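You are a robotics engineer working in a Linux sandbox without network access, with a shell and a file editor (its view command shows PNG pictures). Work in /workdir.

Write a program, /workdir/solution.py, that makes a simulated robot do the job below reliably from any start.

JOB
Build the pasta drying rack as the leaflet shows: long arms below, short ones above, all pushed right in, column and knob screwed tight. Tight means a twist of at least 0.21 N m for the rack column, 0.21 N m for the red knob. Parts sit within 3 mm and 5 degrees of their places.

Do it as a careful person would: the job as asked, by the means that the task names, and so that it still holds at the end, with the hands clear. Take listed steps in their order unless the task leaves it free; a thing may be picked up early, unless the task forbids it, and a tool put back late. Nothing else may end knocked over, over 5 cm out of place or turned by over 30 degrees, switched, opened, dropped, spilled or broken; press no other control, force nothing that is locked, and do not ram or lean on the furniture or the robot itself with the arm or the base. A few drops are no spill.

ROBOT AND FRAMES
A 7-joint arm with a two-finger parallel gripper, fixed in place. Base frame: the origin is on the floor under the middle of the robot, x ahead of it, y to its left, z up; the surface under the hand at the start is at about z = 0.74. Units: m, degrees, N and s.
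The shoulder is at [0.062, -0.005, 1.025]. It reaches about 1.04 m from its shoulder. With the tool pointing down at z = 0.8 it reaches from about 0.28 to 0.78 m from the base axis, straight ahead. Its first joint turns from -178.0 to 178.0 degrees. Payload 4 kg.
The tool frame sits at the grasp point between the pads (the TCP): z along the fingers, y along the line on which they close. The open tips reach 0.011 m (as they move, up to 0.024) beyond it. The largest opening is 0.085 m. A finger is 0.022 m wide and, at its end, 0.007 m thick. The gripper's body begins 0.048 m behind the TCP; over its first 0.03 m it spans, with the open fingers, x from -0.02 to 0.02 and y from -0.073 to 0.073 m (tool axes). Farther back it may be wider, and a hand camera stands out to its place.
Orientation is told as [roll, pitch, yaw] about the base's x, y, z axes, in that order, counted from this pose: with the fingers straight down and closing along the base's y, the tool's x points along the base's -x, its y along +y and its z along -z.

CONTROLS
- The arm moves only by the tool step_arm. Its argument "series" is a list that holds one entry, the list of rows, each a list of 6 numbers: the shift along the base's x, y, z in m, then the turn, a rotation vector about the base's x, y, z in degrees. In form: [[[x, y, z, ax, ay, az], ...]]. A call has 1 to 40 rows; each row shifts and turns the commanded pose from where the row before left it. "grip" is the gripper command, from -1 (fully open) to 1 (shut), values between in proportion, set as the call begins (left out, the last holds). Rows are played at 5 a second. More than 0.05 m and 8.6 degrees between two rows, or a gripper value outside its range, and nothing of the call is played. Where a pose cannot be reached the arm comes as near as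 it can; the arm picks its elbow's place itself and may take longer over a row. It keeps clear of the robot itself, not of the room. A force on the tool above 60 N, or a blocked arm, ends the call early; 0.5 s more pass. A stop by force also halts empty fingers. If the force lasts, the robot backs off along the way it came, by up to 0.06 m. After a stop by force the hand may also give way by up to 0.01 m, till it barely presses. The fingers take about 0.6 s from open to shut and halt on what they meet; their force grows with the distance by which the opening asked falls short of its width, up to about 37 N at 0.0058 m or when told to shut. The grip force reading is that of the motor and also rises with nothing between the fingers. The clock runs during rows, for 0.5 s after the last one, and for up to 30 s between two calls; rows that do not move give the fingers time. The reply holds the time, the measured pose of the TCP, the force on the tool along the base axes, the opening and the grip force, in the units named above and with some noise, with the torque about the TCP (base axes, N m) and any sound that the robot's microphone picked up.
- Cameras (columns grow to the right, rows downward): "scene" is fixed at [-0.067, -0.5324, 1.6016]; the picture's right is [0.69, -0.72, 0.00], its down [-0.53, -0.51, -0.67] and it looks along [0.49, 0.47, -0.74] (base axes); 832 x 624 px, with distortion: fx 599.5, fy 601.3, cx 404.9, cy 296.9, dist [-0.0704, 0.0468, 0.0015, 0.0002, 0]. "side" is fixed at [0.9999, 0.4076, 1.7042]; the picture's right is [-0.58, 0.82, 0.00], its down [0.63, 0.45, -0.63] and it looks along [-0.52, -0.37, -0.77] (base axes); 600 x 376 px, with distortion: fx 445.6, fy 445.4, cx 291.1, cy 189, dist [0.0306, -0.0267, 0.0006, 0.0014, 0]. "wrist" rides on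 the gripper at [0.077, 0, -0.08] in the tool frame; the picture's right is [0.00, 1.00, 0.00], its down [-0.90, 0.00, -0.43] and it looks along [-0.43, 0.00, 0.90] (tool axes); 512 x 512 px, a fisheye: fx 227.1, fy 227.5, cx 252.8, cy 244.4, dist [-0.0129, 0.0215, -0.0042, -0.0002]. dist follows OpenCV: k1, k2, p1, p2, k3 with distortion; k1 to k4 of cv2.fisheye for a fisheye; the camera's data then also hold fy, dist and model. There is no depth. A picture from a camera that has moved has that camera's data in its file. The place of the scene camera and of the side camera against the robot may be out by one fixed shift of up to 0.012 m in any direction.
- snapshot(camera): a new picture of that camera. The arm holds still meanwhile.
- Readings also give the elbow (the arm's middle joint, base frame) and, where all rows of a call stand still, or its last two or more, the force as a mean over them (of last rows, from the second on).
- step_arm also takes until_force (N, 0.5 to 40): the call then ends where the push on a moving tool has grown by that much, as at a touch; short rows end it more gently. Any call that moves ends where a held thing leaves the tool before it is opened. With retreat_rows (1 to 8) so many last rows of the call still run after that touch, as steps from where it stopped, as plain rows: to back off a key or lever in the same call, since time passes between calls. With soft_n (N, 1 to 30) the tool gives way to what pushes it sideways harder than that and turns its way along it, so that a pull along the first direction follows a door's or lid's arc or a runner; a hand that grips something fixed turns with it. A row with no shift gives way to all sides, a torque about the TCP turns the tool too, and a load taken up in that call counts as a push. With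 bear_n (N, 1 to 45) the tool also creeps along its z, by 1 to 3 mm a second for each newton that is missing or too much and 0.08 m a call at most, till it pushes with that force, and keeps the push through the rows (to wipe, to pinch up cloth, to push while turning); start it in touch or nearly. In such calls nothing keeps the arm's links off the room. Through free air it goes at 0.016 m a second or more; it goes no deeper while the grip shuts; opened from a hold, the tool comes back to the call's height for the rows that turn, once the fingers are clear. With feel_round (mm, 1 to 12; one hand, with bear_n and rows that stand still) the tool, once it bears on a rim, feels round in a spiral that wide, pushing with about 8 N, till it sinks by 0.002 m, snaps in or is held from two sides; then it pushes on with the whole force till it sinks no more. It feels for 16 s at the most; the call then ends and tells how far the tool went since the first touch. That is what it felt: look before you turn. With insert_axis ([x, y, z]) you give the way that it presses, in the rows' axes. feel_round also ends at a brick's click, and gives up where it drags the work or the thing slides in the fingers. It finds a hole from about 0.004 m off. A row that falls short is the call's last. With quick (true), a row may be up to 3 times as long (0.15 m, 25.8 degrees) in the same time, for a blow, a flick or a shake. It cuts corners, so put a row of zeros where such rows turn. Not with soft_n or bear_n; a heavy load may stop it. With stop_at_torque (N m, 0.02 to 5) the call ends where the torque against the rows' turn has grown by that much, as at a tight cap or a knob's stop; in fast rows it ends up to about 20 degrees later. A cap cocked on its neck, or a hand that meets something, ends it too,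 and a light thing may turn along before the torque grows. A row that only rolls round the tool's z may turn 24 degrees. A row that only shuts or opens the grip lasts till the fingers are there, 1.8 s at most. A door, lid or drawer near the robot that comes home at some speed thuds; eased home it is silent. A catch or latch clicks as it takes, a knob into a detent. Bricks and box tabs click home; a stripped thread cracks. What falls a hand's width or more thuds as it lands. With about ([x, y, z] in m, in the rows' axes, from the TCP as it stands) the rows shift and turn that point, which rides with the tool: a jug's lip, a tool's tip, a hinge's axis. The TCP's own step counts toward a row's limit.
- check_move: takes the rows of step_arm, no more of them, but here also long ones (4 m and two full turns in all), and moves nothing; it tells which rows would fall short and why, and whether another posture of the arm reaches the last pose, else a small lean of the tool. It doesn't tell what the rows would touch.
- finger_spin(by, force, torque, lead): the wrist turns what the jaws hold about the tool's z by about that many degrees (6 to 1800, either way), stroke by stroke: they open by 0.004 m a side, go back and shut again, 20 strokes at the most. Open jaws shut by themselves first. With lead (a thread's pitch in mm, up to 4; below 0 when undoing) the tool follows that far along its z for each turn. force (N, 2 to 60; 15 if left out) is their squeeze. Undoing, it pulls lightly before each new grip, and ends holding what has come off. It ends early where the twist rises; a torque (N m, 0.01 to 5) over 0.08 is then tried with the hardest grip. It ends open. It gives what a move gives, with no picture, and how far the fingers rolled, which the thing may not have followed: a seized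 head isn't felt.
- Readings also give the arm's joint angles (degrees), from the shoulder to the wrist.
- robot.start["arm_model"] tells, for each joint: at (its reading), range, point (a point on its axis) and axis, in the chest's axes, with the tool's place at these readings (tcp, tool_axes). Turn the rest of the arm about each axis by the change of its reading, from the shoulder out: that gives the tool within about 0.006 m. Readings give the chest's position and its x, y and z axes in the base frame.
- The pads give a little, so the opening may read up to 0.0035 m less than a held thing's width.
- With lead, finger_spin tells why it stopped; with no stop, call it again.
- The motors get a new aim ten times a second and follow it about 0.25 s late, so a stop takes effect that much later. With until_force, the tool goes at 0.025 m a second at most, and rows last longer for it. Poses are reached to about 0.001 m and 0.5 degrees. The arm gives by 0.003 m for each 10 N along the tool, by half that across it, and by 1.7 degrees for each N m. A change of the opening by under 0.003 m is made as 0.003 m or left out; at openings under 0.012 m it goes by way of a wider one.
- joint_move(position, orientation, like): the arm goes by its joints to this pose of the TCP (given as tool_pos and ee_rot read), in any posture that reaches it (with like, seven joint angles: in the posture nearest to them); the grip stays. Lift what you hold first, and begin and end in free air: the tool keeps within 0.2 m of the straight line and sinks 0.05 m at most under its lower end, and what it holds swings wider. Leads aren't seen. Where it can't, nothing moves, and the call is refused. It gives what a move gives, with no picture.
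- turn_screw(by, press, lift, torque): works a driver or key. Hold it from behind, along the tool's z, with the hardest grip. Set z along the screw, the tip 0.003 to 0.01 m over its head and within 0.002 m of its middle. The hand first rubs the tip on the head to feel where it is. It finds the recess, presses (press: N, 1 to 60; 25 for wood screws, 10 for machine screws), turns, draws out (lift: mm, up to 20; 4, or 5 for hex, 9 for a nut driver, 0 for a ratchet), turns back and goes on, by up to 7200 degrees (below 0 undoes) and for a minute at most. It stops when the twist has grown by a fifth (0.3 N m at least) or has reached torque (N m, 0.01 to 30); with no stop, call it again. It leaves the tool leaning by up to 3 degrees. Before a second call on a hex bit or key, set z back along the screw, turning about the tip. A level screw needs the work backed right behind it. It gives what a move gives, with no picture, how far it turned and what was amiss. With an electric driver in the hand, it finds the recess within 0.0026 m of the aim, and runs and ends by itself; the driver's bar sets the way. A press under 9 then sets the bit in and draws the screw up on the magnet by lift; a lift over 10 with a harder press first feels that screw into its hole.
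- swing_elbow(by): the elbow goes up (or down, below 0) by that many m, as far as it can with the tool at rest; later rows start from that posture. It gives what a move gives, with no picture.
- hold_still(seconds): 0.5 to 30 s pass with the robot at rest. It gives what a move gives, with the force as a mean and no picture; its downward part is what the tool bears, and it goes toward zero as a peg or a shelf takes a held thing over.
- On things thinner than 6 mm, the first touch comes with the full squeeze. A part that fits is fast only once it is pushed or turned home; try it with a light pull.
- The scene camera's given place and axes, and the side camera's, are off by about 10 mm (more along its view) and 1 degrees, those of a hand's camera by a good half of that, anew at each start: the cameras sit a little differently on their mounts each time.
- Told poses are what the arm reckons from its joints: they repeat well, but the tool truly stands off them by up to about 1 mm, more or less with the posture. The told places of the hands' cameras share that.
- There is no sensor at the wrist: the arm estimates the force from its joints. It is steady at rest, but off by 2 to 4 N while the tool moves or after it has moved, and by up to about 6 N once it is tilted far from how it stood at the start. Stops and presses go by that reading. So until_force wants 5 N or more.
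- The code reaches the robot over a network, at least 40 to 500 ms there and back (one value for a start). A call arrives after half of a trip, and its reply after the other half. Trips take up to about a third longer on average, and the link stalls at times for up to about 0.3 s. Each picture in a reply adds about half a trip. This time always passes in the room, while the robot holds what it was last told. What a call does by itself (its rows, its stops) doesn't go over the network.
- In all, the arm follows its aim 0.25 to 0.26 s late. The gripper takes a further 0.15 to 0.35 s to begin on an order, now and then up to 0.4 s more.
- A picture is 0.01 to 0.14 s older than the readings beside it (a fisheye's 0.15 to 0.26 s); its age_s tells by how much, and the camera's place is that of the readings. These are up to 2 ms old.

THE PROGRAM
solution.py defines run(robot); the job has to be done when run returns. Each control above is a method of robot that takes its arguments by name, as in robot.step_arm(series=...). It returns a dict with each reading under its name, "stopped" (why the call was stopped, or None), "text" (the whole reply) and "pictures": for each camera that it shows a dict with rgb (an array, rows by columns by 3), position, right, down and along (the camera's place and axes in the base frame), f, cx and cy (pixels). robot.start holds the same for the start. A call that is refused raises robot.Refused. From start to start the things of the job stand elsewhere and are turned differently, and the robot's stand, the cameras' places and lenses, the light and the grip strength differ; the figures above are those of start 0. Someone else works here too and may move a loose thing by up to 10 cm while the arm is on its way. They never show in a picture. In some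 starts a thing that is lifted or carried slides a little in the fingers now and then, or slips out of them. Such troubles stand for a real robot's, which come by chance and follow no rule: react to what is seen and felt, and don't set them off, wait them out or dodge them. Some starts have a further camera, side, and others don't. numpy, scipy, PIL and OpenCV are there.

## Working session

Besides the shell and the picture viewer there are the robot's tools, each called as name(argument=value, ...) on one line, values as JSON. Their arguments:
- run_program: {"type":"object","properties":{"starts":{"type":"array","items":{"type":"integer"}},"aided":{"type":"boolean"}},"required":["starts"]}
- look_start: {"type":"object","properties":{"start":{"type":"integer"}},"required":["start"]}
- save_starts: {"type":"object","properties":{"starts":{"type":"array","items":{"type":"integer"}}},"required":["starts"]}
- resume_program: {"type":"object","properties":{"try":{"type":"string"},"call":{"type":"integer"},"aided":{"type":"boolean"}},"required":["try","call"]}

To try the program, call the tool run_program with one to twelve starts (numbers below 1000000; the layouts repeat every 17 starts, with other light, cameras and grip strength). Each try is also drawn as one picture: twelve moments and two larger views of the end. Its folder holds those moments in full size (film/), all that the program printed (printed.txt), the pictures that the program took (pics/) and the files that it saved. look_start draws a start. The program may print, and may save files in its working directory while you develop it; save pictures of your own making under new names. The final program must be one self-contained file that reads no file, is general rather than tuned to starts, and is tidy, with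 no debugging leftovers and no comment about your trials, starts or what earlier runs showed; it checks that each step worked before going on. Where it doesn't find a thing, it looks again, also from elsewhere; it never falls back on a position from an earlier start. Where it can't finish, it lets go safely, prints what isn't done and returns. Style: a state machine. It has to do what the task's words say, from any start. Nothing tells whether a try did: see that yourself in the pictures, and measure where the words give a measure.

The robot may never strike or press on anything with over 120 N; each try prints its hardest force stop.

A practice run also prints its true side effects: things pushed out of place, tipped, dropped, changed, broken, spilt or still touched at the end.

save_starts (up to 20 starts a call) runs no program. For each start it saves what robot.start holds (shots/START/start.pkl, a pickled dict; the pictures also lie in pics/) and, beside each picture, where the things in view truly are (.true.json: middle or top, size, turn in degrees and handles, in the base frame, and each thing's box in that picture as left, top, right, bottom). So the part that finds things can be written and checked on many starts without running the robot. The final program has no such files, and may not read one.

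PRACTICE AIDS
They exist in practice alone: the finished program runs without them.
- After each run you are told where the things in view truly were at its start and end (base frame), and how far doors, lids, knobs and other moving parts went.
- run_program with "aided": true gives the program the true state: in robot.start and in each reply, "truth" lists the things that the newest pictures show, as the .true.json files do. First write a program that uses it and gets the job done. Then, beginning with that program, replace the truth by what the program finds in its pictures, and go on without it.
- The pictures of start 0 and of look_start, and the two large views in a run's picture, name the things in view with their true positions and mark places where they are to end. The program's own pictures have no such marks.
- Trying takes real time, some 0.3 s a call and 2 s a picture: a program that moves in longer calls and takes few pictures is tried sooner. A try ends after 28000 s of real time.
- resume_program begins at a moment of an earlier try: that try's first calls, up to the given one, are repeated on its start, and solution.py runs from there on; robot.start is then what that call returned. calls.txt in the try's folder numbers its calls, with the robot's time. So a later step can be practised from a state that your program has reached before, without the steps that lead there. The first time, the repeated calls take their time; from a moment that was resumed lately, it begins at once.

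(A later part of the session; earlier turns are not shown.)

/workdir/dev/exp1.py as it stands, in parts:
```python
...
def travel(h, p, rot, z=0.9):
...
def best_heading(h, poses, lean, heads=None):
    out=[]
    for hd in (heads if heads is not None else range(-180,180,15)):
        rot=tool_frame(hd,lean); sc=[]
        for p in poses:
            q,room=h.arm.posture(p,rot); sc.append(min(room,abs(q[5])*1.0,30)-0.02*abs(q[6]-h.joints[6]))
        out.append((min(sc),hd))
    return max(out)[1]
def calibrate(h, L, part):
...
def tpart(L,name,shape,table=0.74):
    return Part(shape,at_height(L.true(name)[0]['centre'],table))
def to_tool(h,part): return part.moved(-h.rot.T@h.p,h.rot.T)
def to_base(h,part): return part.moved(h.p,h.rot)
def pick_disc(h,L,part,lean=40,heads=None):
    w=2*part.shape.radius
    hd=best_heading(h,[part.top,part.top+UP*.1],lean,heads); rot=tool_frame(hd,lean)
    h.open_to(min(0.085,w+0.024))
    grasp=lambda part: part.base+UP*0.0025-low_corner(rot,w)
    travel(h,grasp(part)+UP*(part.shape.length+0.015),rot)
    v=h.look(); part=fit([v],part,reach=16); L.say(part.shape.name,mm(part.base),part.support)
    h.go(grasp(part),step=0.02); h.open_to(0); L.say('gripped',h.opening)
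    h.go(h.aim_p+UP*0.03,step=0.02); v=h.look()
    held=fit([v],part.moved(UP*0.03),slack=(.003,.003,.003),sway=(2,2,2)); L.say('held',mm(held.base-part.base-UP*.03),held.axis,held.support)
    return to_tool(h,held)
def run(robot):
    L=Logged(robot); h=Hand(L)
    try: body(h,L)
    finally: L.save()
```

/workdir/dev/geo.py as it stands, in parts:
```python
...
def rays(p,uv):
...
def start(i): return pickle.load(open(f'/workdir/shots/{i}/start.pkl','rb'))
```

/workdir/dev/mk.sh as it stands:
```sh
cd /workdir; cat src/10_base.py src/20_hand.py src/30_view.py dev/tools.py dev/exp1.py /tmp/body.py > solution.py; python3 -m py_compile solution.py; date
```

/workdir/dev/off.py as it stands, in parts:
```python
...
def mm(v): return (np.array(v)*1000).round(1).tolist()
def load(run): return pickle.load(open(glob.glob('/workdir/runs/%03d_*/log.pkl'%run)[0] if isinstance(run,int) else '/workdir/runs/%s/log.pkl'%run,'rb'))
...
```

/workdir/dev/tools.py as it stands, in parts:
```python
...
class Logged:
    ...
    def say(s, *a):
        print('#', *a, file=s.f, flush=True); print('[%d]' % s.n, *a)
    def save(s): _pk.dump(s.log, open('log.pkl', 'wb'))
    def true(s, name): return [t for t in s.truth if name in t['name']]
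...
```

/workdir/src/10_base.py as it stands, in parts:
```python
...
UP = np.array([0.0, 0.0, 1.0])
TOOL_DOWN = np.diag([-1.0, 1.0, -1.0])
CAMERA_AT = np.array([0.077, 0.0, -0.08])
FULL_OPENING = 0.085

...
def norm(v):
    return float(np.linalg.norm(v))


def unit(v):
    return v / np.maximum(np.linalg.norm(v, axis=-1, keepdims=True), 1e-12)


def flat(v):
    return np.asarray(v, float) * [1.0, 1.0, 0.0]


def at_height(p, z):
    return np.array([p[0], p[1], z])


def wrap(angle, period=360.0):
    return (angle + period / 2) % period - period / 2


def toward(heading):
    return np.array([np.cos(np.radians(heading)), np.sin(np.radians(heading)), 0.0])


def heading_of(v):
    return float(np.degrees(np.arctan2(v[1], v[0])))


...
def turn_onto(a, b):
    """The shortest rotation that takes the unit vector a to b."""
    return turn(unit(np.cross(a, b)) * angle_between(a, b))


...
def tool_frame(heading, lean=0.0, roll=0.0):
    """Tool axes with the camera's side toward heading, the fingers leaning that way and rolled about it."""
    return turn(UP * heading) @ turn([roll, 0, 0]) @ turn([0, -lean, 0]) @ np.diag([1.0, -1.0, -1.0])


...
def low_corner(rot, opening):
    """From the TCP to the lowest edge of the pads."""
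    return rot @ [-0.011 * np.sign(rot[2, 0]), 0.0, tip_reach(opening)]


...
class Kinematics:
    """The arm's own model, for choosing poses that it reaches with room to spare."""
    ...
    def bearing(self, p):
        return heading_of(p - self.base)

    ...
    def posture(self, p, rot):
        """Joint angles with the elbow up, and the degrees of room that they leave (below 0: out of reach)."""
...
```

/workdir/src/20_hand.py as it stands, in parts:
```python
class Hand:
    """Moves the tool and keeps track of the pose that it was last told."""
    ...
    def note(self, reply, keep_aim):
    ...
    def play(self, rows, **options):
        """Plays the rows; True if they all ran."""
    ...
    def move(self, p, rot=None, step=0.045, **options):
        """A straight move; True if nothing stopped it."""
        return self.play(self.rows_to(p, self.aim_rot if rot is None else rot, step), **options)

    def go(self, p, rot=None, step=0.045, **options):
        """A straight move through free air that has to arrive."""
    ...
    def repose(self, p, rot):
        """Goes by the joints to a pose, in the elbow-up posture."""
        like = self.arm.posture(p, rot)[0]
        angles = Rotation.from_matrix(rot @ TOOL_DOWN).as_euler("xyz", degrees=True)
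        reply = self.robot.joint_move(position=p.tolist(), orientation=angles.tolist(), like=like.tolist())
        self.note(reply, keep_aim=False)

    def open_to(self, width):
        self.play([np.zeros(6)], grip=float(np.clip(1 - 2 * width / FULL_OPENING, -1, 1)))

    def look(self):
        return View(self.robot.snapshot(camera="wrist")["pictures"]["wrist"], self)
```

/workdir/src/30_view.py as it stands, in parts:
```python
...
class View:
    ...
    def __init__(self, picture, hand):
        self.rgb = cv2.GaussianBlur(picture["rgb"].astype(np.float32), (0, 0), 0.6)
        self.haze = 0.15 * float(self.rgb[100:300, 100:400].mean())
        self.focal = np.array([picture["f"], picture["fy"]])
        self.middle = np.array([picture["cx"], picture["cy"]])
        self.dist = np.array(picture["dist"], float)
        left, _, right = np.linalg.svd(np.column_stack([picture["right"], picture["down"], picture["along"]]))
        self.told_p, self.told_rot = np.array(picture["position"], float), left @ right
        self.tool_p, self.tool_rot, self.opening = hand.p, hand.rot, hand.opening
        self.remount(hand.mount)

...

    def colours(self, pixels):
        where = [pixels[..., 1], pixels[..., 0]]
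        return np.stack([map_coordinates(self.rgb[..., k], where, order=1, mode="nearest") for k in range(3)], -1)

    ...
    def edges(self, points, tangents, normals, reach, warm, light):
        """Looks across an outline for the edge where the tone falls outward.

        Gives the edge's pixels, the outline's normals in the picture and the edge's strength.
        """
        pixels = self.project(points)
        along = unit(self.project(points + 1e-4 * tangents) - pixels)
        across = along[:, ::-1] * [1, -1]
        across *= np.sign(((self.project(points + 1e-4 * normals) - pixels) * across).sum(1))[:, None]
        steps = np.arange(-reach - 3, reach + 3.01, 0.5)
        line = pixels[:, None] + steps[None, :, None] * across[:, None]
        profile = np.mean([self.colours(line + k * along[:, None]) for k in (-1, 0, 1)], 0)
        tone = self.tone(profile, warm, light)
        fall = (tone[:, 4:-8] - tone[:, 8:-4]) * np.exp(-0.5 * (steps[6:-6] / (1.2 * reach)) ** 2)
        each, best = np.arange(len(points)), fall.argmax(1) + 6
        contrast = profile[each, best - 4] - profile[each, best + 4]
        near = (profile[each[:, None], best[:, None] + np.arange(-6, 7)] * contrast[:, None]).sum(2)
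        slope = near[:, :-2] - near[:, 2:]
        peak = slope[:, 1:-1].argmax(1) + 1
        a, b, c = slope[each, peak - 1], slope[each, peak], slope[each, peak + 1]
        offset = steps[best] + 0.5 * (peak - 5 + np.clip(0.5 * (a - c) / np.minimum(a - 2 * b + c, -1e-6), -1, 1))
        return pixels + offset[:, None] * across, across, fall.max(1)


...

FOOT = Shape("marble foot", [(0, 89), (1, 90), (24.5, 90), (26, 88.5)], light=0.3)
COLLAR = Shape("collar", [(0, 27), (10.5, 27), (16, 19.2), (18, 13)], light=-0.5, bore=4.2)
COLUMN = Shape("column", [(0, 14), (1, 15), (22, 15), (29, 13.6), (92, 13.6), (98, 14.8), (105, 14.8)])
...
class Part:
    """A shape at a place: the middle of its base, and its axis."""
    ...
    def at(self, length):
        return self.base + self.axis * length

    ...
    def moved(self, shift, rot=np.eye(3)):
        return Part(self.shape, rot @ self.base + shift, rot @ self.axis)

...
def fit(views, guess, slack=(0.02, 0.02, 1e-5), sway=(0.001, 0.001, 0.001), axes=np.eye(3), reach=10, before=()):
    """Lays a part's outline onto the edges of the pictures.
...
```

View /workdir/start0/pics/000_scene.png

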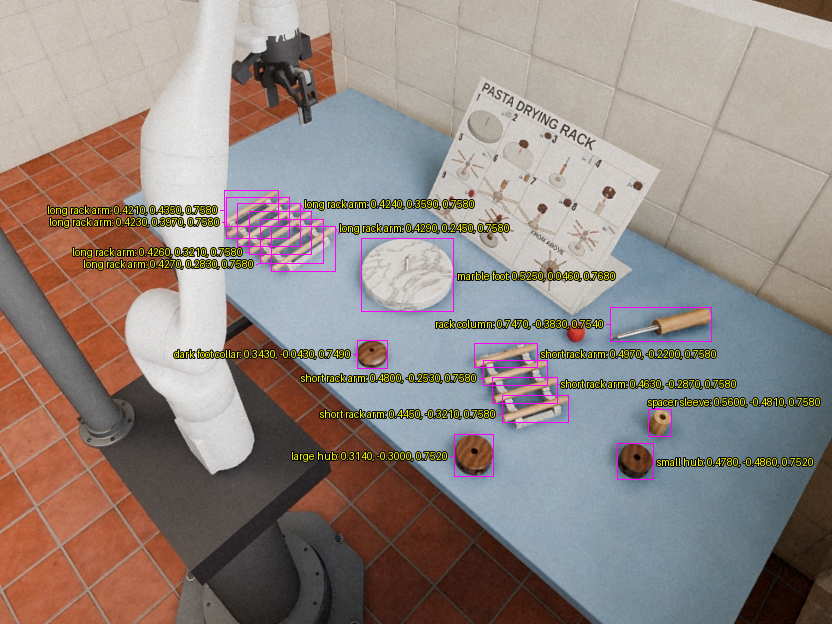

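```bash
cd /workdir; ls runs/007_start7 runs/007_start7/film pics; cut -c1-330 runs/007_start7/trace.txt | tail -50; python3 -c "
import json
t=json.load(open('shots/7/pics/000_scene.true.json'))
for x in (t if isinstance(t,list) else t['things']): print(x)
"
```

```text
pics:

runs/007_start7:
calls.txt
film
film.png
log.pkl
pics
printed.txt
solution.py
trace.txt

runs/007_start7/film:
00_0s.png
01_5s.png
02_10s.png
03_16s.png
04_28s.png
05_34s.png
06_39s.png
07_45s.png
08_50s.png
09_58s.png
10_66s.png
11_66s.png
17 step_arm {'series': (1, [-1.0, 1.1, -0.3, -0.2, 0.2, -0.1])} -> t 18.4 [0.5428, -0.3437, 0.8103] [-0.2, 40.2, -154.9] F [0.9, -0.4, 0.7] T [0.2, 0.11, -0.09] op 0.085 0.0 q [-45, 52, 17, 90, -70, 58, 130] 
18 joint_move {} -> t 28.1 [0.5284, -0.2953, 0.8102] [0.0, 10.1, 115.3] F [-0.6, -0.1, -1.6] T [-0.19, 0.05, -0.11] op 0.085 0.0 q [-28, 42, 1, 92, 8, 38, -42] 
19 step_arm {'series': (1, [0.1, 0.1, -14.9, 0.1, 0.0, -0.1])} -> t 29.1 [0.5282, -0.295, 0.7952] [0.0, 10.0, 115.3] F [-0.2, 0.0, 0.8] T [0.12, 0.09, -0.09] op 0.085 0.0 q [-28, 44, 2, 92, 8, 36, -42] 
20 step_arm {'series': (1, [0.0, 0.0, 0.0, 0.0, 0.0, 0.0])} -> t 30.0 [0.5283, -0.2951, 0.7952] [0.0, 10.0, 115.3] F [-0.4, -0.1, 0.7] T [0.13, 0.03, -0.12] op 0.085 0.1 q [-28, 44, 2, 92, 8, 36, -42] mean force: [-0.36, -0.1, 0.8]
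21 snapshot {'camera': 'wrist'}  pic 3
22 step_arm {'series': (1, [0.0, 0.0, 14.7, 0.0, 0.0, 0.0])} -> t 31.4 [0.5281, -0.2953, 0.8101] [0.0, 10.0, 115.3] F [1.0, 1.0, -1.2] T [-0.24, 0.28, -0.15] op 0.085 0.0 q [-28, 42, 2, 92, 8, 38, -41] 
23 check_move {'series': (10, [59.5, -7.8, -19.2, -5.2, 0.9, -70.0])} every row is in reach 
24 step_arm {'series': (9, [59.5, -7.8, -0.0, -5.2, 0.9, -70.0])} -> t 34.2 [0.5884, -0.3031, 0.8098] [0.2, 15.0, 45.0] F [-0.6, 0.5, -0.4] T [0.02, -0.04, -0.1] op 0.085 0.1 q [-13, 59, 24, 60, -7, 69, -106] 
25 step_arm {'series': (1, [-0.2, 0.0, -19.1, -0.0, -0.0, 0.1])} -> t 35.2 [0.5882, -0.3028, 0.7913] [0.0, 14.9, 45.1] F [0.4, -0.2, 0.7] T [-0.04, 0.17, -0.13] op 0.085 0.0 q [-13, 60, 24, 61, -7, 66, -106] 
26 step_arm {'series': (1, [0.0, 0.0, 0.0, 0.0, 0.0, 0.0])} -> t 36.2 [0.5877, -0.3028, 0.791] [0.0, 14.9, 45.1] F [0.0, 0.1, 0.8] T [-0.08, 0.08, -0.12] op 0.085 0.0 q [-13, 60, 24, 61, -7, 66, -106] mean force: [0.11, 0.17, 0.91]
27 snapshot {'camera': 'wrist'}  pic 4
28 step_arm {'series': (4, [0.0, 0.0, 169.8, 0.0, 0.0, 0.0])} -> t 38.2 [0.5873, -0.3036, 0.9607] [0.0, 14.8, 45.1] F [1.3, 0.1, -0.1] T [0.05, 0.28, 0.01] op 0.085 0.2 q [-14, 51, 26, 48, -5, 88, -103] 
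29 check_move {'series': (2, [0.1, 0.2, 0.0, -0.1, 0.1, 0.0])} every row is in reach 
30 step_arm {'series': (1, [0.1, 0.2, 0.0, -0.1, 0.1, 0.0])} -> t 39.4 [0.5881, -0.303, 0.9604] [0.1, 14.9, 45.1] F [0.0, -0.7, 0.8] T [0.06, 0.01, 0.03] op 0.085 0.1 q [-14, 51, 26, 47, -5, 89, -103] 
31 step_arm {'series': (1, [0.0, 0.0, 0.0, 0.0, 0.0, 0.0])} -> t 40.5 [0.5881, -0.3031, 0.9604] [0.1, 14.9, 45.1] F [-0.1, -0.8, 1.0] T [0.06, 0.0, 0.03] op 0.085 0.1 q [-14, 51, 26, 47, -5, 89, -103] mean force: [-0.01, -0.78, 0.91]
32 snapshot {'camera': 'wrist'}  pic 5
# mount [-1.8, 3.9, 2.4] [0.56 0.05 0.66] part [547.8, -342.1, 739.1] 0.993103448275862
#  view [-0.2, -0.5, -3.0] 1.0
#  view [-0.0, 0.0, 0.1] 1.0
#  view [-0.0, -0.0, 0.5] 1.0
#  view [-0.1, -0.0, -0.0] 1.0
#  view [0.1, -0.1, -0.3] 0.9793103448275862
#  view [-0.0, 0.2, -2.1] 1.0
# rack heading -45
33 step_arm {'series': (1, [0.0, 0.0, 0.0, 0.0, 0.0, 0.0]), 'grip': -0.8352941176470587} -> t 42.5 [0.5881, -0.303, 0.9604] [0.1, 14.9, 45.1] F [0.0, -0.8, 1.0] T [0.07, 0.01, 0.03] op 0.078 0.0 q [-14, 51, 26, 47, -5, 89, -103] mean force: [-0.03, -0.79, 0.9]
34 check_move {'series': (8, [-39.0, -34.8, -163.6, -21.9, 12.6, 29.4])} every row is in reach 
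35 step_arm {'series': (5, [-39.0, -34.8, -60.7, -21.9, 12.6, 29.4])} -> t 44.6 [0.5482, -0.3384, 0.9009] [0.0, 40.0, 75.0] F [1.9, -0.3, -0.2] T [0.06, 0.34, -0.27] op 0.0784 0.1 q [3, 49, 34, 80, 19, 54, -96] 
36 step_arm {'series': (1, [0.8, 0.6, -0.9, 0.0, -0.0, -0.0])} -> t 45.6 [0.5493, -0.3372, 0.8996] [0.0, 40.0, 74.9] F [0.7, -1.8, 1.2] T [0.2, 0.11, -0.08] op 0.078 0.0 q [3, 49, 34, 80, 19, 54, -96] 
37 step_arm {'series': (3, [-0.1, -0.2, -102.8, -0.0, 0.0, 0.0])} -> t 47.0 [0.5498, -0.3379, 0.7962] [0.0, 40.2, 74.9] F [0.4, -0.2, 0.3] T [-0.15, 0.04, -0.04] op 0.0784 0.1 q [2, 59, 32, 82, 19, 44, -103] 
38 snapshot {'camera': 'wrist'}  pic 6
# collar [548.0, -341.8, 739.1] 1.0
39 step_arm {'series': (2, [-0.1, 0.3, -32.8, 0.0, 0.0, 0.0])} -> t 48.5 [0.5495, -0.3372, 0.7637] [0.0, 40.1, 74.9] F [1.0, -1.6, -0.1] T [-0.15, 0.17, -0.22] op 0.0784 0.1 q [2, 62, 32, 82, 18, 42, -105] 
40 step_arm {'series': (1, [0.0, 0.0, 0.0, 0.0, 0.0, 0.0]), 'grip': 1.0} -> t 50.5 [0.5496, -0.3372, 0.7638] [0.0, 40.0, 74.9] F [1.2, -1.6, 0.1] T [-0.16, 0.21, -0.25] op 0.0534 42.6 q [2, 62, 32, 82, 18, 42, -104] mean force: [1.13, -1.7, 0.14]
# gripped 0.0534
41 step_arm {'series': (2, [0.0, 0.0, 30.0, 0.0, 0.0, 0.0])} -> t 51.6 [0.5495, -0.3377, 0.7938] [0.0, 40.0, 74.9] F [1.7, -1.7, -2.0] T [-0.28, 0.17, -0.24] op 0.0534 42.5 q [2, 59, 33, 83, 18, 44, -103] 
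42 snapshot {'camera': 'wrist'}  pic 7
# held [-0.2, -0.9, 0.4] [ 0.0001 -0.0036  1.    ] 0.7816091954022989
43 step_arm {'series': (3, [0.0, 0.0, 106.1, 0.0, 0.0, 0.0])} -> t 53.4 [0.5498, -0.3377, 0.9001] [0.0, 39.9, 74.9] F [0.7, -0.4, -2.2] T [-0.09, 0.1, -0.13] op 0.0534 43.2 q [3, 49, 34, 80, 18, 54, -96] 
44 check_move {'series': (15, [-66.0, 562.6, -69.7, 0.0, 0.0, 60.1])} every row is in reach 
45 step_arm {'series': (13, [-66.0, 562.6, -0.0, 0.0, 0.0, 60.1])} -> t 57.9 [0.4835, 0.2242, 0.8997] [-0.2, 40.0, 134.7] F [2.7, -0.6, -1.0] T [-0.03, 0.2, -0.28] op 0.0534 42.3 q [68, 37, 24, 102, 34, 51, -116] 
46 step_arm {'series': (2, [-0.0, 0.2, -69.6, -0.0, 0.0, 0.1])} -> t 59.8 [0.4839, 0.2256, 0.83] [-0.2, 40.0, 135.1] F [0.6, -0.7, -0.8] T [-0.04, -0.1, -0.2] op 0.0534 42.7 q [68, 45, 24, 104, 36, 43, -123] 
47 snapshot {'camera': 'wrist'}  pic 8
# foot [486.9, 219.0, 739.1] 1.0 collar [-0.6, 2.8, 67.5] [-0.0029 -0.0069  1.    ] 0.7294117647058823
48 step_arm {'series': (1, [0.9, -2.3, -6.7, 0.0, 0.0, 0.0])} -> t 61.2 [0.4844, 0.2233, 0.8244] [-0.2, 40.0, 135.1] F [1.0, 0.0, 0.0] T [-0.08, 0.25, -0.18] op 0.0534 42.5 q [68, 46, 24, 104, 36, 42, -124] 
49 snapshot {'camera': 'wrist'}  pic 9
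# foot [486.4, 219.7, 739.1] 1.0 collar [0.6, 0.2, 61.2] [-0.0064 -0.0102  0.9999] 0.7790697674418605
50 step_arm {'series': (1, [-0.6, 0.1, 0.5, 0.0, 0.0, 0.0])} -> t 62.7 [0.4844, 0.2235, 0.8245] [-0.2, 40.0, 135.1] F [0.8, 0.1, 0.1] T [-0.08, 0.24, -0.17] op 0.0534 42.5 q [68, 46, 24, 104, 36, 42, -124] 
51 step_arm {'series': (11, [-0.2, -0.1, -41.1, 0.0, 0.0, 0.0]), 'until_force': 8} -> t 65.8 [0.4844, 0.2236, 0.7909] [-0.2, 40.0, 135.1] F [0.1, 0.5, 0.6] T [-0.12, -0.14, -0.17] op 0.053 43.2 q [68, 50, 24, 105, 36, 38, -126] stopped in row 11: the force on the tool changed by as much as was asked; the commanded pose now lies 
# down [0.6, 0.5, 27.7] [0.1 0.5 0.6]
52 snapshot {'camera': 'wrist'}  pic 10
{'name': 'marble foot', 'centre': [0.487, 0.221, 0.768], 'size': [0.18, 0.18, 0.057], 'yaw': -57.0, 'tilt': 0, 'foot_top_z': [0.74, 0.797], 'box': [221, 259, 339, 340]}
{'name': 'dark foot collar', 'centre': [0.55, -0.341, 0.749], 'size': [0.054, 0.054, 0.018], 'yaw': 8.0, 'tilt': 0, 'foot_top_z': [0.74, 0.758], 'box': [594, 456, 643, 498]}
{'name': 'large hub', 'centre': [0.382, -0.068, 0.752], 'size': [0.058, 0.058, 0.024], 'yaw': -141.0, 'tilt': 0, 'foot_top_z': [0.74, 0.764], 'box': [334, 408, 381, 454]}
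{'name': 'long rack arm', 'centre': [0.45, 0.621, 0.758], 'size': [0.012, 0.012, 0.165], 'yaw': -89.0, 'tilt': 90, 'foot_top_z': [0.752, 0.764], 'box': [87, 195, 170, 235]}
{'name': 'long rack arm', 'centre': [0.45, 0.583, 0.758], 'size': [0.012, 0.012, 0.165], 'yaw': -89.0, 'tilt': 90, 'foot_top_z': [0.752, 0.764], 'box': [97, 202, 181, 243]}
{'name': 'long rack arm', 'centre': [0.451, 0.545, 0.758], 'size': [0.012, 0.012, 0.165], 'yaw': -89.0, 'tilt': 90, 'foot_top_z': [0.752, 0.764], 'box': [107, 209, 192, 251]}
{'name': 'long rack arm', 'centre': [0.452, 0.507, 0.758], 'size': [0.012, 0.012, 0.165], 'yaw': -89.0, 'tilt': 90, 'foot_top_z': [0.752, 0.764], 'box': [119, 216, 204, 259]}
{'name': 'long rack arm', 'centre': [0.452, 0.469, 0.758], 'size': [0.012, 0.012, 0.165], 'yaw': -89.0, 'tilt': 90, 'foot_top_z': [0.752, 0.764], 'box': [130, 223, 216, 268]}
{'name': 'long rack arm', 'centre': [0.453, 0.431, 0.758], 'size': [0.012, 0.012, 0.165], 'yaw': -89.0, 'tilt': 90, 'foot_top_z': [0.752, 0.764], 'box': [143, 231, 229, 277]}
{'name': 'spacer sleeve', 'centre': [0.659, -0.354, 0.758], 'size': [0.027, 0.026, 0.036], 'yaw': -27.0, 'tilt': 0, 'foot_top_z': [0.74, 0.776], 'box': [661, 408, 689, 443]}
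{'name': 'small hub', 'centre': [0.442, 0.046, 0.752], 'size': [0.048, 0.048, 0.024], 'yaw': -43.0, 'tilt': 0, 'foot_top_z': [0.74, 0.764], 'box': [316, 348, 351, 383]}
{'name': 'short rack arm', 'centre': [0.498, -0.126, 0.758], 'size': [0.012, 0.012, 0.115], 'yaw': -84.0, 'tilt': 90, 'foot_top_z': [0.752, 0.764], 'box': [424, 375, 481, 432]}
{'name': 'short rack arm', 'centre': [0.502, -0.164, 0.758], 'size': [0.012, 0.012, 0.115], 'yaw': -84.0, 'tilt': 90, 'foot_top_z': [0.752, 0.764], 'box': [449, 387, 506, 447]}
{'name': 'short rack arm', 'centre': [0.506, -0.202, 0.758], 'size': [0.012, 0.012, 0.115], 'yaw': -84.0, 'tilt': 90, 'foot_top_z': [0.752, 0.764], 'box': [474, 400, 531, 461]}
{'name': 'short rack arm', 'centre': [0.51, -0.24, 0.758], 'size': [0.012, 0.012, 0.115], 'yaw': -84.0, 'tilt': 90, 'foot_top_z': [0.752, 0.764], 'box': [501, 413, 557, 476]}
{'name': 'rack column', 'centre': [0.623, -0.16, 0.754], 'size': [0.03, 0.03, 0.2], 'yaw': -79.0, 'tilt': 91, 'foot_top_z': [0.738, 0.77], 'box': [464, 334, 603, 401]}
```

```bash
cd /workdir; python3 - <<'E'
import re
s=open('src/30_view.py').read()
s=s.replace("""        self.tool_p, self.tool_rot, self.opening = hand.p, hand.rot, hand.opening
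""","""        self.tool_rot = self.told_rot @ CAMERA_AXES.T
        self.tool_p, self.opening = self.told_p - self.tool_rot @ CAMERA_AT, hand.opening
""")
s=s.replace("""        contrast = profile[each, best - 4] - profile[each, best + 4]
        near = (profile[each[:, None]""","""        glow = profile ** 1.6
        contrast = glow[each, best - 4] - glow[each, best + 4]
        near = (glow[each[:, None]""")
s=s.replace("(24.5, 90), (26, 88.5)","(25.5, 90), (27, 88.5)")
s=s.replace("""    def colours(self""","""    def rays(self, pixels):
        plane = (pixels - self.middle) / self.focal
        bent = np.maximum(np.linalg.norm(plane, axis=-1, keepdims=True), 1e-9)
        angle = bent
        for _ in range(6):
            angle = bent / np.polyval(np.r_[self.dist[3::-1], 1.0], angle ** 2)
        return np.concatenate([plane * np.sin(angle) / bent, np.cos(angle)], -1) @ self.rot.T

    def colours(self""")
open('src/30_view.py','w').write(s)
s=open('src/10_base.py').read()
s=s.replace("CAMERA_AT = np.array([0.077, 0.0, -0.08])\n","CAMERA_AT = np.array([0.0773, 0.0, -0.0799])\nCAMERA_AXES = np.array([[0.0, 1.0, 0.0], [-0.9028, 0.0, -0.43], [-0.43, 0.0, 0.9028]]).T\n")
open('src/10_base.py','w').write(s)
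E
python3 - <<'E'
import sys; sys.path.insert(0,'/workdir/dev')
from off import *
import json
from geo import start
for i in range(17):
    T=[]
    for f in glob.glob(f'/workdir/shots/{i}/pics/*.true.json'):
        t=json.load(open(f)); T+= (t if isinstance(t,list) else t['things'])
    c=[x for x in T if 'column' in x['name']]; f=[x for x in T if 'marble' in x['name']][0]
    st=start(i); K=Kinematics(st)
    pic=st['pictures']['wrist']; R=np.column_stack([pic['right'],pic['down'],pic['along']]); rot=Rotation.from_euler('xyz',st['ee_rot'],degrees=True).as_matrix()@TOOL_DOWN
    if not c: print(i,'no col'); continue
    c=c[0]; p=np.array(c['centre']); a=toward(c['yaw']); g=p-a*0.04
    print(i,'base',K.points[0].round(3),'col r %.2f b %.0f base-dir rel %.0f'%(norm(flat(g-K.base)),K.bearing(g),wrap(c['yaw']+180-K.bearing(g))),'rooms',[ (l,round(K.posture(g,tool_frame(c['yaw']+180,l))[1])) for l in (0,20,30,45)],'foot r %.2f b %.0f'%(norm(flat(f['centre']-K.base)),K.bearing(np.array(f['centre']))), 'cam',mm(rot.T@(pic['position']-np.array(st['tool_pos']))))
E
```

```text
0 base [0.06  0.    0.896] col r 0.83 b -29 base-dir rel -1 rooms [(0, -90), (20, 21), (30, 46), (45, 60)] foot r 0.47 b 6 cam [77.5, 0.5, -79.8]
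1 base [0.06  0.    0.896] col r 0.84 b 7 base-dir rel -100 rooms [(0, -90), (20, -90), (30, -90), (45, -90)] foot r 0.60 b 44 cam [76.2, 0.2, -80.0]
2 base [0.06  0.    0.896] col r 0.78 b 8 base-dir rel -108 rooms [(0, -90), (20, -90), (30, -90), (45, -90)] foot r 0.40 b 44 cam [75.9, -0.2, -80.0]
3 base [0.06  0.    0.896] col r 0.69 b -38 base-dir rel 172 rooms [(0, 3), (20, -90), (30, -90), (45, -90)] foot r 0.34 b 6 cam [77.3, -0.3, -80.0]
4 base [ 0.06  -0.     0.896] col r 0.72 b 14 base-dir rel 104 rooms [(0, 22), (20, -90), (30, -90), (45, -90)] foot r 0.43 b 52 cam [77.3, 0.5, -79.7]
5 base [0.06  0.    0.896] col r 0.62 b -39 base-dir rel -129 rooms [(0, 46), (20, 35), (30, 16), (45, -90)] foot r 0.48 b 20 cam [76.8, -0.4, -80.1]
6 base [0.06  0.    0.897] col r 0.60 b 12 base-dir rel 95 rooms [(0, 65), (20, 56), (30, 49), (45, 37)] foot r 0.50 b 54 cam [77.9, -0.1, -80.0]
7 base [0.06  0.    0.896] col r 0.57 b -12 base-dir rel 113 rooms [(0, 62), (20, 43), (30, 39), (45, 23)] foot r 0.48 b 27 cam [77.2, -0.4, -80.0]
8 base [0.06  0.    0.896] col r 0.77 b 7 base-dir rel 8 rooms [(0, -90), (20, 50), (30, 64), (45, 62)] foot r 0.45 b 62 cam [77.4, -0.5, -80.0]
9 base [0.06  0.    0.896] col r 0.82 b 15 base-dir rel -8 rooms [(0, -90), (20, 27), (30, 49), (45, 60)] foot r 0.55 b 45 cam [77.1, -0.3, -79.8]
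10 base [0.06  0.    0.896] col r 0.60 b -38 base-dir rel 32 rooms [(0, 66), (20, 51), (30, 43), (45, 35)] foot r 0.42 b 18 cam [77.3, 0.4, -80.0]
11 base [ 0.06  -0.     0.896] col r 0.79 b 9 base-dir rel -105 rooms [(0, -90), (20, -90), (30, -90), (45, -90)] foot r 0.52 b 47 cam [76.9, 0.0, -80.0]
12 base [0.06  0.    0.896] col r 0.77 b -25 base-dir rel 99 rooms [(0, -90), (20, -90), (30, -90), (45, -90)] foot r 0.39 b 21 cam [76.3, -0.3, -80.0]
13 base [0.06  0.    0.896] col r 0.56 b -18 base-dir rel 94 rooms [(0, 64), (20, 55), (30, 46), (45, 39)] foot r 0.48 b 32 cam [77.0, -0.5, -79.8]
14 base [0.06  0.    0.896] col r 0.81 b 9 base-dir rel -86 rooms [(0, -90), (20, -90), (30, -90), (45, -90)] foot r 0.54 b 51 cam [76.9, 0.4, -80.1]
15 base [ 0.06  -0.     0.896] col r 0.76 b 2 base-dir rel 70 rooms [(0, -90), (20, 13), (30, 22), (45, 25)] foot r 0.50 b 49 cam [77.5, 0.3, -79.6]
16 base [0.06  0.    0.896] col r 0.70 b 13 base-dir rel 122 rooms [(0, 35), (20, -90), (30, -90), (45, -90)] foot r 0.54 b 43 cam [76.4, 0.0, -79.9]
```

```bash
cd /workdir; cat >> dev/tools.py <<'E'
class _P(_pk.Pickler):
    def persistent_id(s, o):
        if isinstance(o, type) and globals().get(o.__name__) is o: return 'c' + o.__name__
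        if isinstance(o, Shape): return 'c' + [k for k, v in globals().items() if v is o and k.isupper()][0]
        if isinstance(o, Logged): return 'r'
        if isinstance(o, View): return 'n'
def ckpt(L, state, label=''):
    with open('ckpt_%d.pkl' % L.n, 'wb') as f: _P(f).dump(state)
    print('# CKPT', L.n, label, file=L.f, flush=True)
def restore(L, name, call):
    class U(_pk.Unpickler):
        def persistent_load(s, k): return L if k == 'r' else None if k == 'n' else globals()[k[1:]]
    import glob
    L.n = call
    return U(open(glob.glob('/workdir/runs/%03d_*/ckpt_%d.pkl' % (name, call))[0], 'rb')).load()
E
python3 - <<'E'
s=open('/workdir/dev/exp1.py').read()
s=s[:s.index('def run(robot)')]+'''def still(h,n=2): h.play([np.zeros(6)]*n)
def elbow(h):
    if abs(h.joints[2])>15: h.note(h.robot.swing_elbow(by=0.3),True)
def tlying(L,name,shape,z,k=0,dy=0):
    t=L.true(name)[k]; a=toward(t['yaw']+dy); return Part(shape,at_height(t['centre'],z)-a*t['size'][2]/2,a)
def along(part): 
    a=unit(flat(part.axis)); return np.column_stack([a,np.cross(UP,a),UP])
def show(L,*names):
    for n in names:
        for t in L.true(n): L.say('TRUE',t['name'],t['centre'],'yaw',t['yaw'],'tilt',t['tilt'],t['foot_top_z'],{k:v for k,v in t.items() if k not in('name','centre','yaw','tilt','foot_top_z','box','size')})
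class S: pass
def run(robot):
    L=Logged(robot)
    if RESUME: s=restore(L,*RESUME)
    else: s=S(); s.h=Hand(L)
    try: body(s,s.h,L)
    finally: L.save()
'''
s=s.replace("    v=h.look(); part=fit([v],part,reach=16)","    still(h); v=h.look(); part=fit([v],part,reach=16)")
open('/workdir/dev/exp1.py','w').write(s)
E
cat > /tmp/body.py <<'E'
RESUME=None
def body(s,h,L):
    collar=calibrate(h,L,tpart(L,'collar',COLLAR)); table=s.table=collar.base[2]
    L.snapshot(camera='scene')
    foot=tpart(L,'marble',FOOT,table); col=tlying(L,'column',COLUMN,table+0.015); s.T={t['name']:t for t in L.truth}; s.all=L.truth
    hd=s.hd=best_heading(h,[foot.base+UP*.08,foot.base+UP*.27],40); L.say('rack heading',hd)
    held=pick_disc(h,L,collar)
    rot=tool_frame(hd,40)
    def pose_for(base): return base-rot@held.base
    travel(h,pose_for(foot.base+UP*0.067),rot); elbow(h)
    for k in range(2):
        still(h); v=h.look(); c=fit([v],to_base(h,held),slack=(.003,.003,.003),sway=(2,2,2)); held=to_tool(h,c)
        foot=fit([v],foot,before=[c],reach=16); L.say('foot',mm(foot.base),foot.support,'collar',mm(c.base-foot.base),c.axis,c.support)
        h.go(pose_for(foot.base+UP*0.061))
    h.move(pose_for(foot.base+UP*0.020),step=0.004,until_force=8); L.say('down',mm(to_base(h,held).base-foot.base),h.force)
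    h.open_to(0.075); h.go(h.aim_p+UP*0.06); s.foot=foot
    ckpt(L,s,'collar on')
    rot=tool_frame(heading_of(-col.axis),45); h.open_to(0.05)
    grasp=lambda c: at_height(c.at(0.06),table+0.0025)-low_corner(rot,0.027)*[0,0,1]-flat(rot[:,2])*0.008
    travel(h,grasp(col)+UP*0.05,rot); elbow(h); still(h)
    v=h.look(); col=fit([v],col,sway=(.5,.5,10),axes=along(col),reach=16); L.say('col',mm(col.base),col.axis,col.support)
    rot=tool_frame(heading_of(-col.axis),45)
    h.go(grasp(col)+UP*.03,rot); h.go(grasp(col),step=0.02); h.open_to(0); L.say('gripped',h.opening)
    h.go(h.aim_p+UP*0.04,step=0.02); still(h); v=h.look()
    c=fit([v],col.moved(UP*0.04),slack=(.003,.003,.003),sway=(2,2,2)); L.say('held',mm(c.base-col.base-UP*.04),c.axis,c.support)
    s.held=to_tool(h,c); L.say('in tool',mm(s.held.base),s.held.axis)
    h.go(at_height(h.aim_p,0.92)); ckpt(L,s,'column held')
E
sh dev/mk.sh
```

```text
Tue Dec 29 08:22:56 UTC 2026
```

run_program(starts=[7], aided=true)

```text
start 7: the program ran to its end; ended at 99 s after 70 calls; force stops 0; side effects: pt column is still touched; picture: runs/008_start7/film.png
truly, at the start (base frame, m): marble foot middle [0.487, 0.221, 0.768], turned -57.0 degrees; dark foot collar middle [0.55, -0.341, 0.749], turned 8.0 degrees; large hub middle [0.382, -0.068, 0.752], turned -141.0 degrees; long rack arm middle [0.45, 0.621, 0.758], turned -89.0 degrees; long rack arm middle [0.45, 0.583, 0.758], turned -89.0 degrees; long rack arm middle [0.451, 0.545, 0.758], turned -89.0 degrees; long rack arm middle [0.452, 0.507, 0.758], turned -89.0 degrees; long rack arm middle [0.452, 0.469, 0.758], turned -89.0 degrees; long rack arm middle [0.453, 0.431, 0.758], turned -89.0 degrees; spacer sleeve middle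 [0.659, -0.354, 0.758], turned -27.0 degrees; small hub middle [0.442, 0.046, 0.752], turned -43.0 degrees; short rack arm middle [0.498, -0.126, 0.758], turned -84.0 degrees; short rack arm middle [0.502, -0.164, 0.758], turned -84.0 degrees; short rack arm middle [0.506, -0.202, 0.758], turned -84.0 degrees; short rack arm middle [0.51, -0.24, 0.758], turned -84.0 degrees; rack column middle [0.623, -0.16, 0.754], turned -79.0 degrees
truly, at the end (base frame, m): marble foot middle [0.487, 0.221, 0.768], turned -57.0 degrees; dark foot collar middle [0.487, 0.221, 0.776], turned 67.0 degrees; large hub middle [0.382, -0.068, 0.752], turned -141.0 degrees; long rack arm middle [0.45, 0.621, 0.758], turned -89.0 degrees; long rack arm middle [0.45, 0.583, 0.758], turned -89.0 degrees; long rack arm middle [0.451, 0.545, 0.758], turned -89.0 degrees; long rack arm middle [0.452, 0.507, 0.758], turned -89.0 degrees; long rack arm middle [0.452, 0.469, 0.758], turned -89.0 degrees; long rack arm middle [0.453, 0.431, 0.758], turned -89.0 degrees; spacer sleeve middle [0.659, -0.354, 0.758], turned -27.0 degrees; small hub middle [0.442, 0.046, 0.752], turned -43.0 degrees; short rack arm middle [0.498, -0.126, 0.758], turned -84.0 degrees; short rack arm middle [0.502, -0.164, 0.758], turned -84.0 degrees; short rack arm middle [0.506, -0.202, 0.758], turned -84.0 degrees; short rack arm middle [0.51, -0.24, 0.758], turned -84.0 degrees; rack column middle [0.623, -0.161, 0.908], turned -158.0 degrees
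[31] mount [-2.0, 3.7, 3.0] [0.54 0.1  0.79] part [548.0, -341.9, 739.5] 1.0
[31]  view [-0.2, -0.1, 0.1] 1.0
[31]  view [0.0, -0.0, -0.2] 1.0
[31]  view [-0.0, -0.0, 0.6] 1.0
[31]  view [-0.1, 0.0, -0.2] 1.0
[31]  view [0.1, -0.1, 0.0] 1.0
[31]  view [-0.2, 0.1, 1.2] 1.0
[32] rack heading -45
[38] collar [547.9, -342.1, 739.5] 1.0
[40] gripped 0.053
[42] held [-0.7, 0.1, 0.3] [-0.0038 -0.0011  1.    ] 0.8255813953488372
[49] foot [485.8, 220.3, 739.5] 0.8421052631578947 collar [0.3, 0.4, 66.9] [-0.0081 -0.0066  0.9999] 0.7906976744186046
[52] foot [485.8, 220.2, 739.5] 0.7948717948717948 collar [0.3, -0.6, 61.2] [-0.011  -0.0167  0.9998] 0.735632183908046
[54] down [0.6, -0.6, 27.1] [ 0.4 -0.6  0.7]
[63] col [603.3, -63.4, 754.5] [ 0.1811 -0.9835  0.001 ] 1.0
[66] gripped 0.0285
[69] held [-2.2, 0.6, -1.5] [ 0.1931 -0.9812  0.0054] 1.0
[69] in tool [37.7, -1.4, 56.2] [-0.702   0.0063 -0.7122]
```

```bash
cd /workdir; tail -22 runs/008_start7/trace.txt | cut -c1-300; cat > /tmp/body.py <<'E'
RESUME=(8,70)
def body(s,h,L):
    foot=s.foot; held=s.held
    hd=best_heading(h,[foot.base+UP*.1,foot.base+UP*.14],-45); L.say('heading',hd,h.arm.posture(foot.base+UP*.1,tool_frame(hd,-45)))
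    rot=tool_frame(hd,-45); rot=turn_onto(rot@held.axis,UP)@rot
    pose=lambda z: foot.base+UP*z-rot@held.base
    h.repose(pose(0.13),rot); h.go(pose(0.066),rot); still(h)
    collar=Part(COLLAR,foot.base+UP*.027)
    for k in range(2):
        v=h.look(); c=fit([v],to_base(h,held),slack=(.003,.003,.003),sway=(2,2,2)); 
        f=fit([v],foot,before=[c,collar],reach=10); k2=fit([v],collar,before=[c],reach=6)
        L.say('foot',mm(f.base-foot.base),f.support,'collar',mm(k2.base-foot.base),k2.support,'col',mm(c.base-foot.base),c.axis,c.support)
        h.go(pose(0.061)); still(h)
    ckpt(L,s,'above stud')
    h.move(pose(0.045),step=0.002,until_force=8); L.say('down',mm(to_base(h,held).base-foot.base),h.force)
    h.look(); L.snapshot(camera='scene'); show(L,'column')
    ckpt(L,s,'touch')
    ab=(to_base(h,held).base-h.p).tolist()
    for k in range(3):
        h.play([np.r_[0,0,-0.0003,0,0,-6]]*5,about=(to_base(h,held).base-h.p).tolist(),stop_at_torque=0.5); still(h); L.say('turned',mm(to_base(h,held).base-foot.base),h.force,h.reply['torque'])
    h.look(); L.snapshot(camera='scene'); show(L,'column')
    h.open_to(0.06); still(h,5); h.look();  L.snapshot(camera='scene'); show(L,'column')
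    ckpt(L,s,'released')
E
sh dev/mk.sh
```

```text
55 step_arm {'series': (1, [0.0, 0.0, 0.0, 0.0, 0.0, 0.0]), 'grip': -0.7647058823529409} -> t 69.3 [0.4832, 0.2241, 0.7914] [-0.2, 39.8, 134.7] F [1.2, -1.3, 0.0] T [-0.06, 0.06, 0.17] op 0.0749 0.0 q [62, 49, 15, 104, 44, 42, -134] mean force: [1.01, -0.92, 0.17]
56 step_arm {'series': (2, [0.0, 0.0, 60.0, 0.0, 0.0, 0.0])} -> t 70.5 [0.4826, 0.2235, 0.8515] [-0.3, 39.7, 134.7] F [1.6, -0.2, -1.7] T [-0.22, 0.2, -0.17] op 0.0749 0.1 q [61, 41, 14, 103, 42, 49, -127] 
57 step_arm {'series': (1, [1.2, -0.5, -0.2, -0.1, -0.0, -0.1])} -> t 71.5 [0.4843, 0.2236, 0.8513] [-0.2, 39.8, 134.6] F [0.8, 0.4, -0.7] T [-0.35, 0.27, -0.2] op 0.0749 0.1 q [61, 41, 14, 103, 42, 49, -127] 
# CKPT 57 collar on
58 step_arm {'series': (1, [0.0, 0.0, 0.0, 0.0, 0.0, 0.0]), 'grip': -0.17647058823529416} -> t 72.8 [0.485, 0.223, 0.8512] [-0.2, 40.3, 134.7] F [1.0, -0.1, 0.1] T [-0.2, 0.15, -0.22] op 0.0499 0.1 q [62, 42, 14, 103, 42, 49, -127] mean force: [0.89, -0.19, -0.05]
59 step_arm {'series': (2, [0.0, 0.0, 48.7, 0.0, 0.0, 0.0])} -> t 74.0 [0.4842, 0.2232, 0.8997] [-0.2, 40.2, 134.7] F [1.1, -1.0, -2.9] T [-0.32, -0.07, -0.06] op 0.0499 0.0 q [61, 36, 14, 101, 40, 55, -122] 
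60 joint_move {} -> t 87.6 [0.6167, -0.1263, 0.8999] [0.2, 45.0, -79.0] F [0.4, 1.0, 0.6] T [-0.07, 0.12, 0.05] op 0.0499 0.1 q [-30, 66, -1, 39, -33, 106, 130] 
61 step_arm {'series': (2, [-0.3, 0.0, -83.3, -0.0, 0.1, 0.1])} -> t 88.8 [0.6162, -0.1259, 0.8164] [0.2, 45.2, -78.9] F [0.6, 0.0, 1.5] T [-0.11, 0.31, -0.09] op 0.0499 0.1 q [-30, 72, -1, 42, -32, 98, 135] 
62 step_arm {'series': (2, [0.0, 0.0, 0.0, 0.0, 0.0, 0.0])} -> t 90.0 [0.6161, -0.126, 0.8167] [0.2, 45.0, -79.0] F [0.4, 0.1, 1.4] T [-0.04, 0.24, -0.1] op 0.0499 0.0 q [-30, 71, -1, 42, -32, 98, 135] mean force: [0.33, 0.09, 1.45]
63 snapshot {'camera': 'wrist'}  pic 11
# col [603.3, -63.4, 754.5] [ 0.1811 -0.9835  0.001 ] 1.0
64 step_arm {'series': (1, [-1.2, -1.8, -19.9, -0.1, 0.0, -0.6])} -> t 91.5 [0.615, -0.1285, 0.7974] [0.0, 45.1, -79.2] F [0.5, 0.5, 2.2] T [-0.16, 0.05, -0.01] op 0.0499 0.0 q [-30, 73, 1, 42, -34, 97, 136] 
65 step_arm {'series': (2, [0.0, 0.2, -30.2, 0.0, 0.0, 0.0])} -> t 92.7 [0.6148, -0.1282, 0.7664] [-0.1, 45.2, -79.2] F [0.4, 0.3, 1.8] T [-0.23, 0.13, -0.03] op 0.0499 0.1 q [-30, 76, 1, 41, -33, 96, 138] 
66 step_arm {'series': (1, [0.0, 0.0, 0.0, 0.0, 0.0, 0.0]), 'grip': 1.0} -> t 94.6 [0.6148, -0.1283, 0.7666] [-0.1, 45.1, -79.3] F [-0.1, 0.6, 1.9] T [-0.15, 0.17, -0.04] op 0.0285 42.4 q [-30, 76, 1, 41, -33, 95, 138] mean force: [0.2, 0.55, 1.69]
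# gripped 0.0285
67 step_arm {'series': (3, [0.0, 0.0, 40.0, 0.0, 0.0, 0.0])} -> t 96.0 [0.6146, -0.1277, 0.806] [-0.1, 45.1, -79.3] F [0.4, 1.4, -1.8] T [0.03, 0.2, 0.08] op 0.0285 42.7 q [-30, 72, 0, 42, -33, 98, 136] 
68 step_arm {'series': (2, [0.0, 0.0, 0.0, 0.0, 0.0, 0.0])} -> t 97.2 [0.6148, -0.1278, 0.8059] [-0.1, 45.1, -79.3] F [0.7, 0.9, -1.5] T [0.09, 0.2, 0.12] op 0.0285 42.9 q [-30, 72, 0, 42, -33, 98, 136] mean force: [0.76, 0.89, -1.58]
69 snapshot {'camera': 'wrist'}  pic 12
# held [-2.2, 0.6, -1.5] [ 0.1931 -0.9812  0.0054] 1.0
# in tool [37.7, -1.4, 56.2] [-0.702   0.0063 -0.7122]
70 step_arm {'series': (3, [0.0, 0.0, 113.6, 0.0, 0.0, 0.0])} -> t 99.0 [0.6153, -0.128, 0.9201] [-0.2, 45.0, -79.3] F [0.3, -0.3, -0.5] T [-0.19, 0.12, -0.1] op 0.0285 43.0 q [-30, 65, -2, 37, -33, 108, 128] 
# CKPT 70 column held
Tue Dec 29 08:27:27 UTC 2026
```

resume_program(try="008_start7", call=70, aided=true)

```text
start 7: the program ran to its end; ended at 132 s after 24 calls; force stops 0; side effects: none; picture: runs/009_start7/film.png
truly, at the start (base frame, m): marble foot middle [0.487, 0.221, 0.768], turned -57.0 degrees; dark foot collar middle [0.55, -0.341, 0.749], turned 8.0 degrees; large hub middle [0.382, -0.068, 0.752], turned -141.0 degrees; long rack arm middle [0.45, 0.621, 0.758], turned -89.0 degrees; long rack arm middle [0.45, 0.583, 0.758], turned -89.0 degrees; long rack arm middle [0.451, 0.545, 0.758], turned -89.0 degrees; long rack arm middle [0.452, 0.507, 0.758], turned -89.0 degrees; long rack arm middle [0.452, 0.469, 0.758], turned -89.0 degrees; long rack arm middle [0.453, 0.431, 0.758], turned -89.0 degrees; spacer sleeve middle [0.659, -0.354, 0.758], turned -27.0 degrees; small hub middle [0.442, 0.046, 0.752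], turned -43.0 degrees; short rack arm middle [0.498, -0.126, 0.758], turned -84.0 degrees; short rack arm middle [0.502, -0.164, 0.758], turned -84.0 degrees; short rack arm middle [0.506, -0.202, 0.758], turned -84.0 degrees; short rack arm middle [0.51, -0.24, 0.758], turned -84.0 degrees; rack column middle [0.623, -0.16, 0.754], turned -79.0 degrees
truly, at the end (base frame, m): marble foot middle [0.487, 0.221, 0.768], turned -57.0 degrees; dark foot collar middle [0.487, 0.221, 0.776], turned 67.0 degrees; large hub middle [0.382, -0.068, 0.752], turned -141.0 degrees; long rack arm middle [0.45, 0.621, 0.758], turned -89.0 degrees; long rack arm middle [0.45, 0.583, 0.758], turned -89.0 degrees; long rack arm middle [0.451, 0.545, 0.758], turned -89.0 degrees; long rack arm middle [0.452, 0.507, 0.758], turned -89.0 degrees; long rack arm middle [0.452, 0.469, 0.758], turned -89.0 degrees; long rack arm middle [0.453, 0.431, 0.758], turned -89.0 degrees; spacer sleeve middle [0.659, -0.354, 0.758], turned -27.0 degrees; small hub middle [0.442, 0.046, 0.752], turned -43.0 degrees; short rack arm middle [0.498, -0.126, 0.758], turned -84.0 degrees; short rack arm middle [0.502, -0.164, 0.758], turned -84.0 degrees; short rack arm middle [0.506, -0.202, 0.758], turned -84.0 degrees; short rack arm middle [0.51, -0.24, 0.758], turned -84.0 degrees; rack column middle [0.487, 0.221, 0.89], turned 44.0 degrees
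[70] heading 120 (array([52.3282, 48.985 ,  0.    , 91.5047, 44.8688, 68.0029, 39.3991]), np.float64(48.997064388872445))
[74] foot [2.4, -1.0, -0.0] 0.48295454545454547 collar [0.6, -0.7, 27.0] 0.7919463087248322 col [0.8, -0.4, 65.5] [ 0.0011 -0.0006  1.    ] 1.0
[77] foot [2.5, -1.1, -0.0] 0.4715909090909091 collar [0.6, -0.6, 27.0] 0.7536231884057971 col [1.0, -0.2, 59.9] [0.0006 0.0009 1.    ] 1.0
[80] down [0.2, 0.4, 56.6] [ 1.4 -1.2  1.1]
[82] TRUE rack column [0.487, 0.221, 0.897] yaw 121.0 tilt 1 [0.797, 0.997] {}
[84] turned [0.2, 0.6, 56.5] [-0.2 -1.8 -1. ] [-0.06, 0.01, 0.01]
[86] turned [-0.5, 0.5, 54.6] [ 1.  -2.  -1.7] [0.04, 0.18, -0.33]
[88] turned [1.9, 2.2, 56.0] [-1.9 -0.8  1.9] [-0.14, 0.07, -0.05]
[90] TRUE rack column [0.487, 0.221, 0.897] yaw 43.0 tilt 1 [0.796, 0.997] {}
[94] TRUE rack column [0.487, 0.221, 0.89] yaw 44.0 tilt 0 [0.79, 0.99] {}
```

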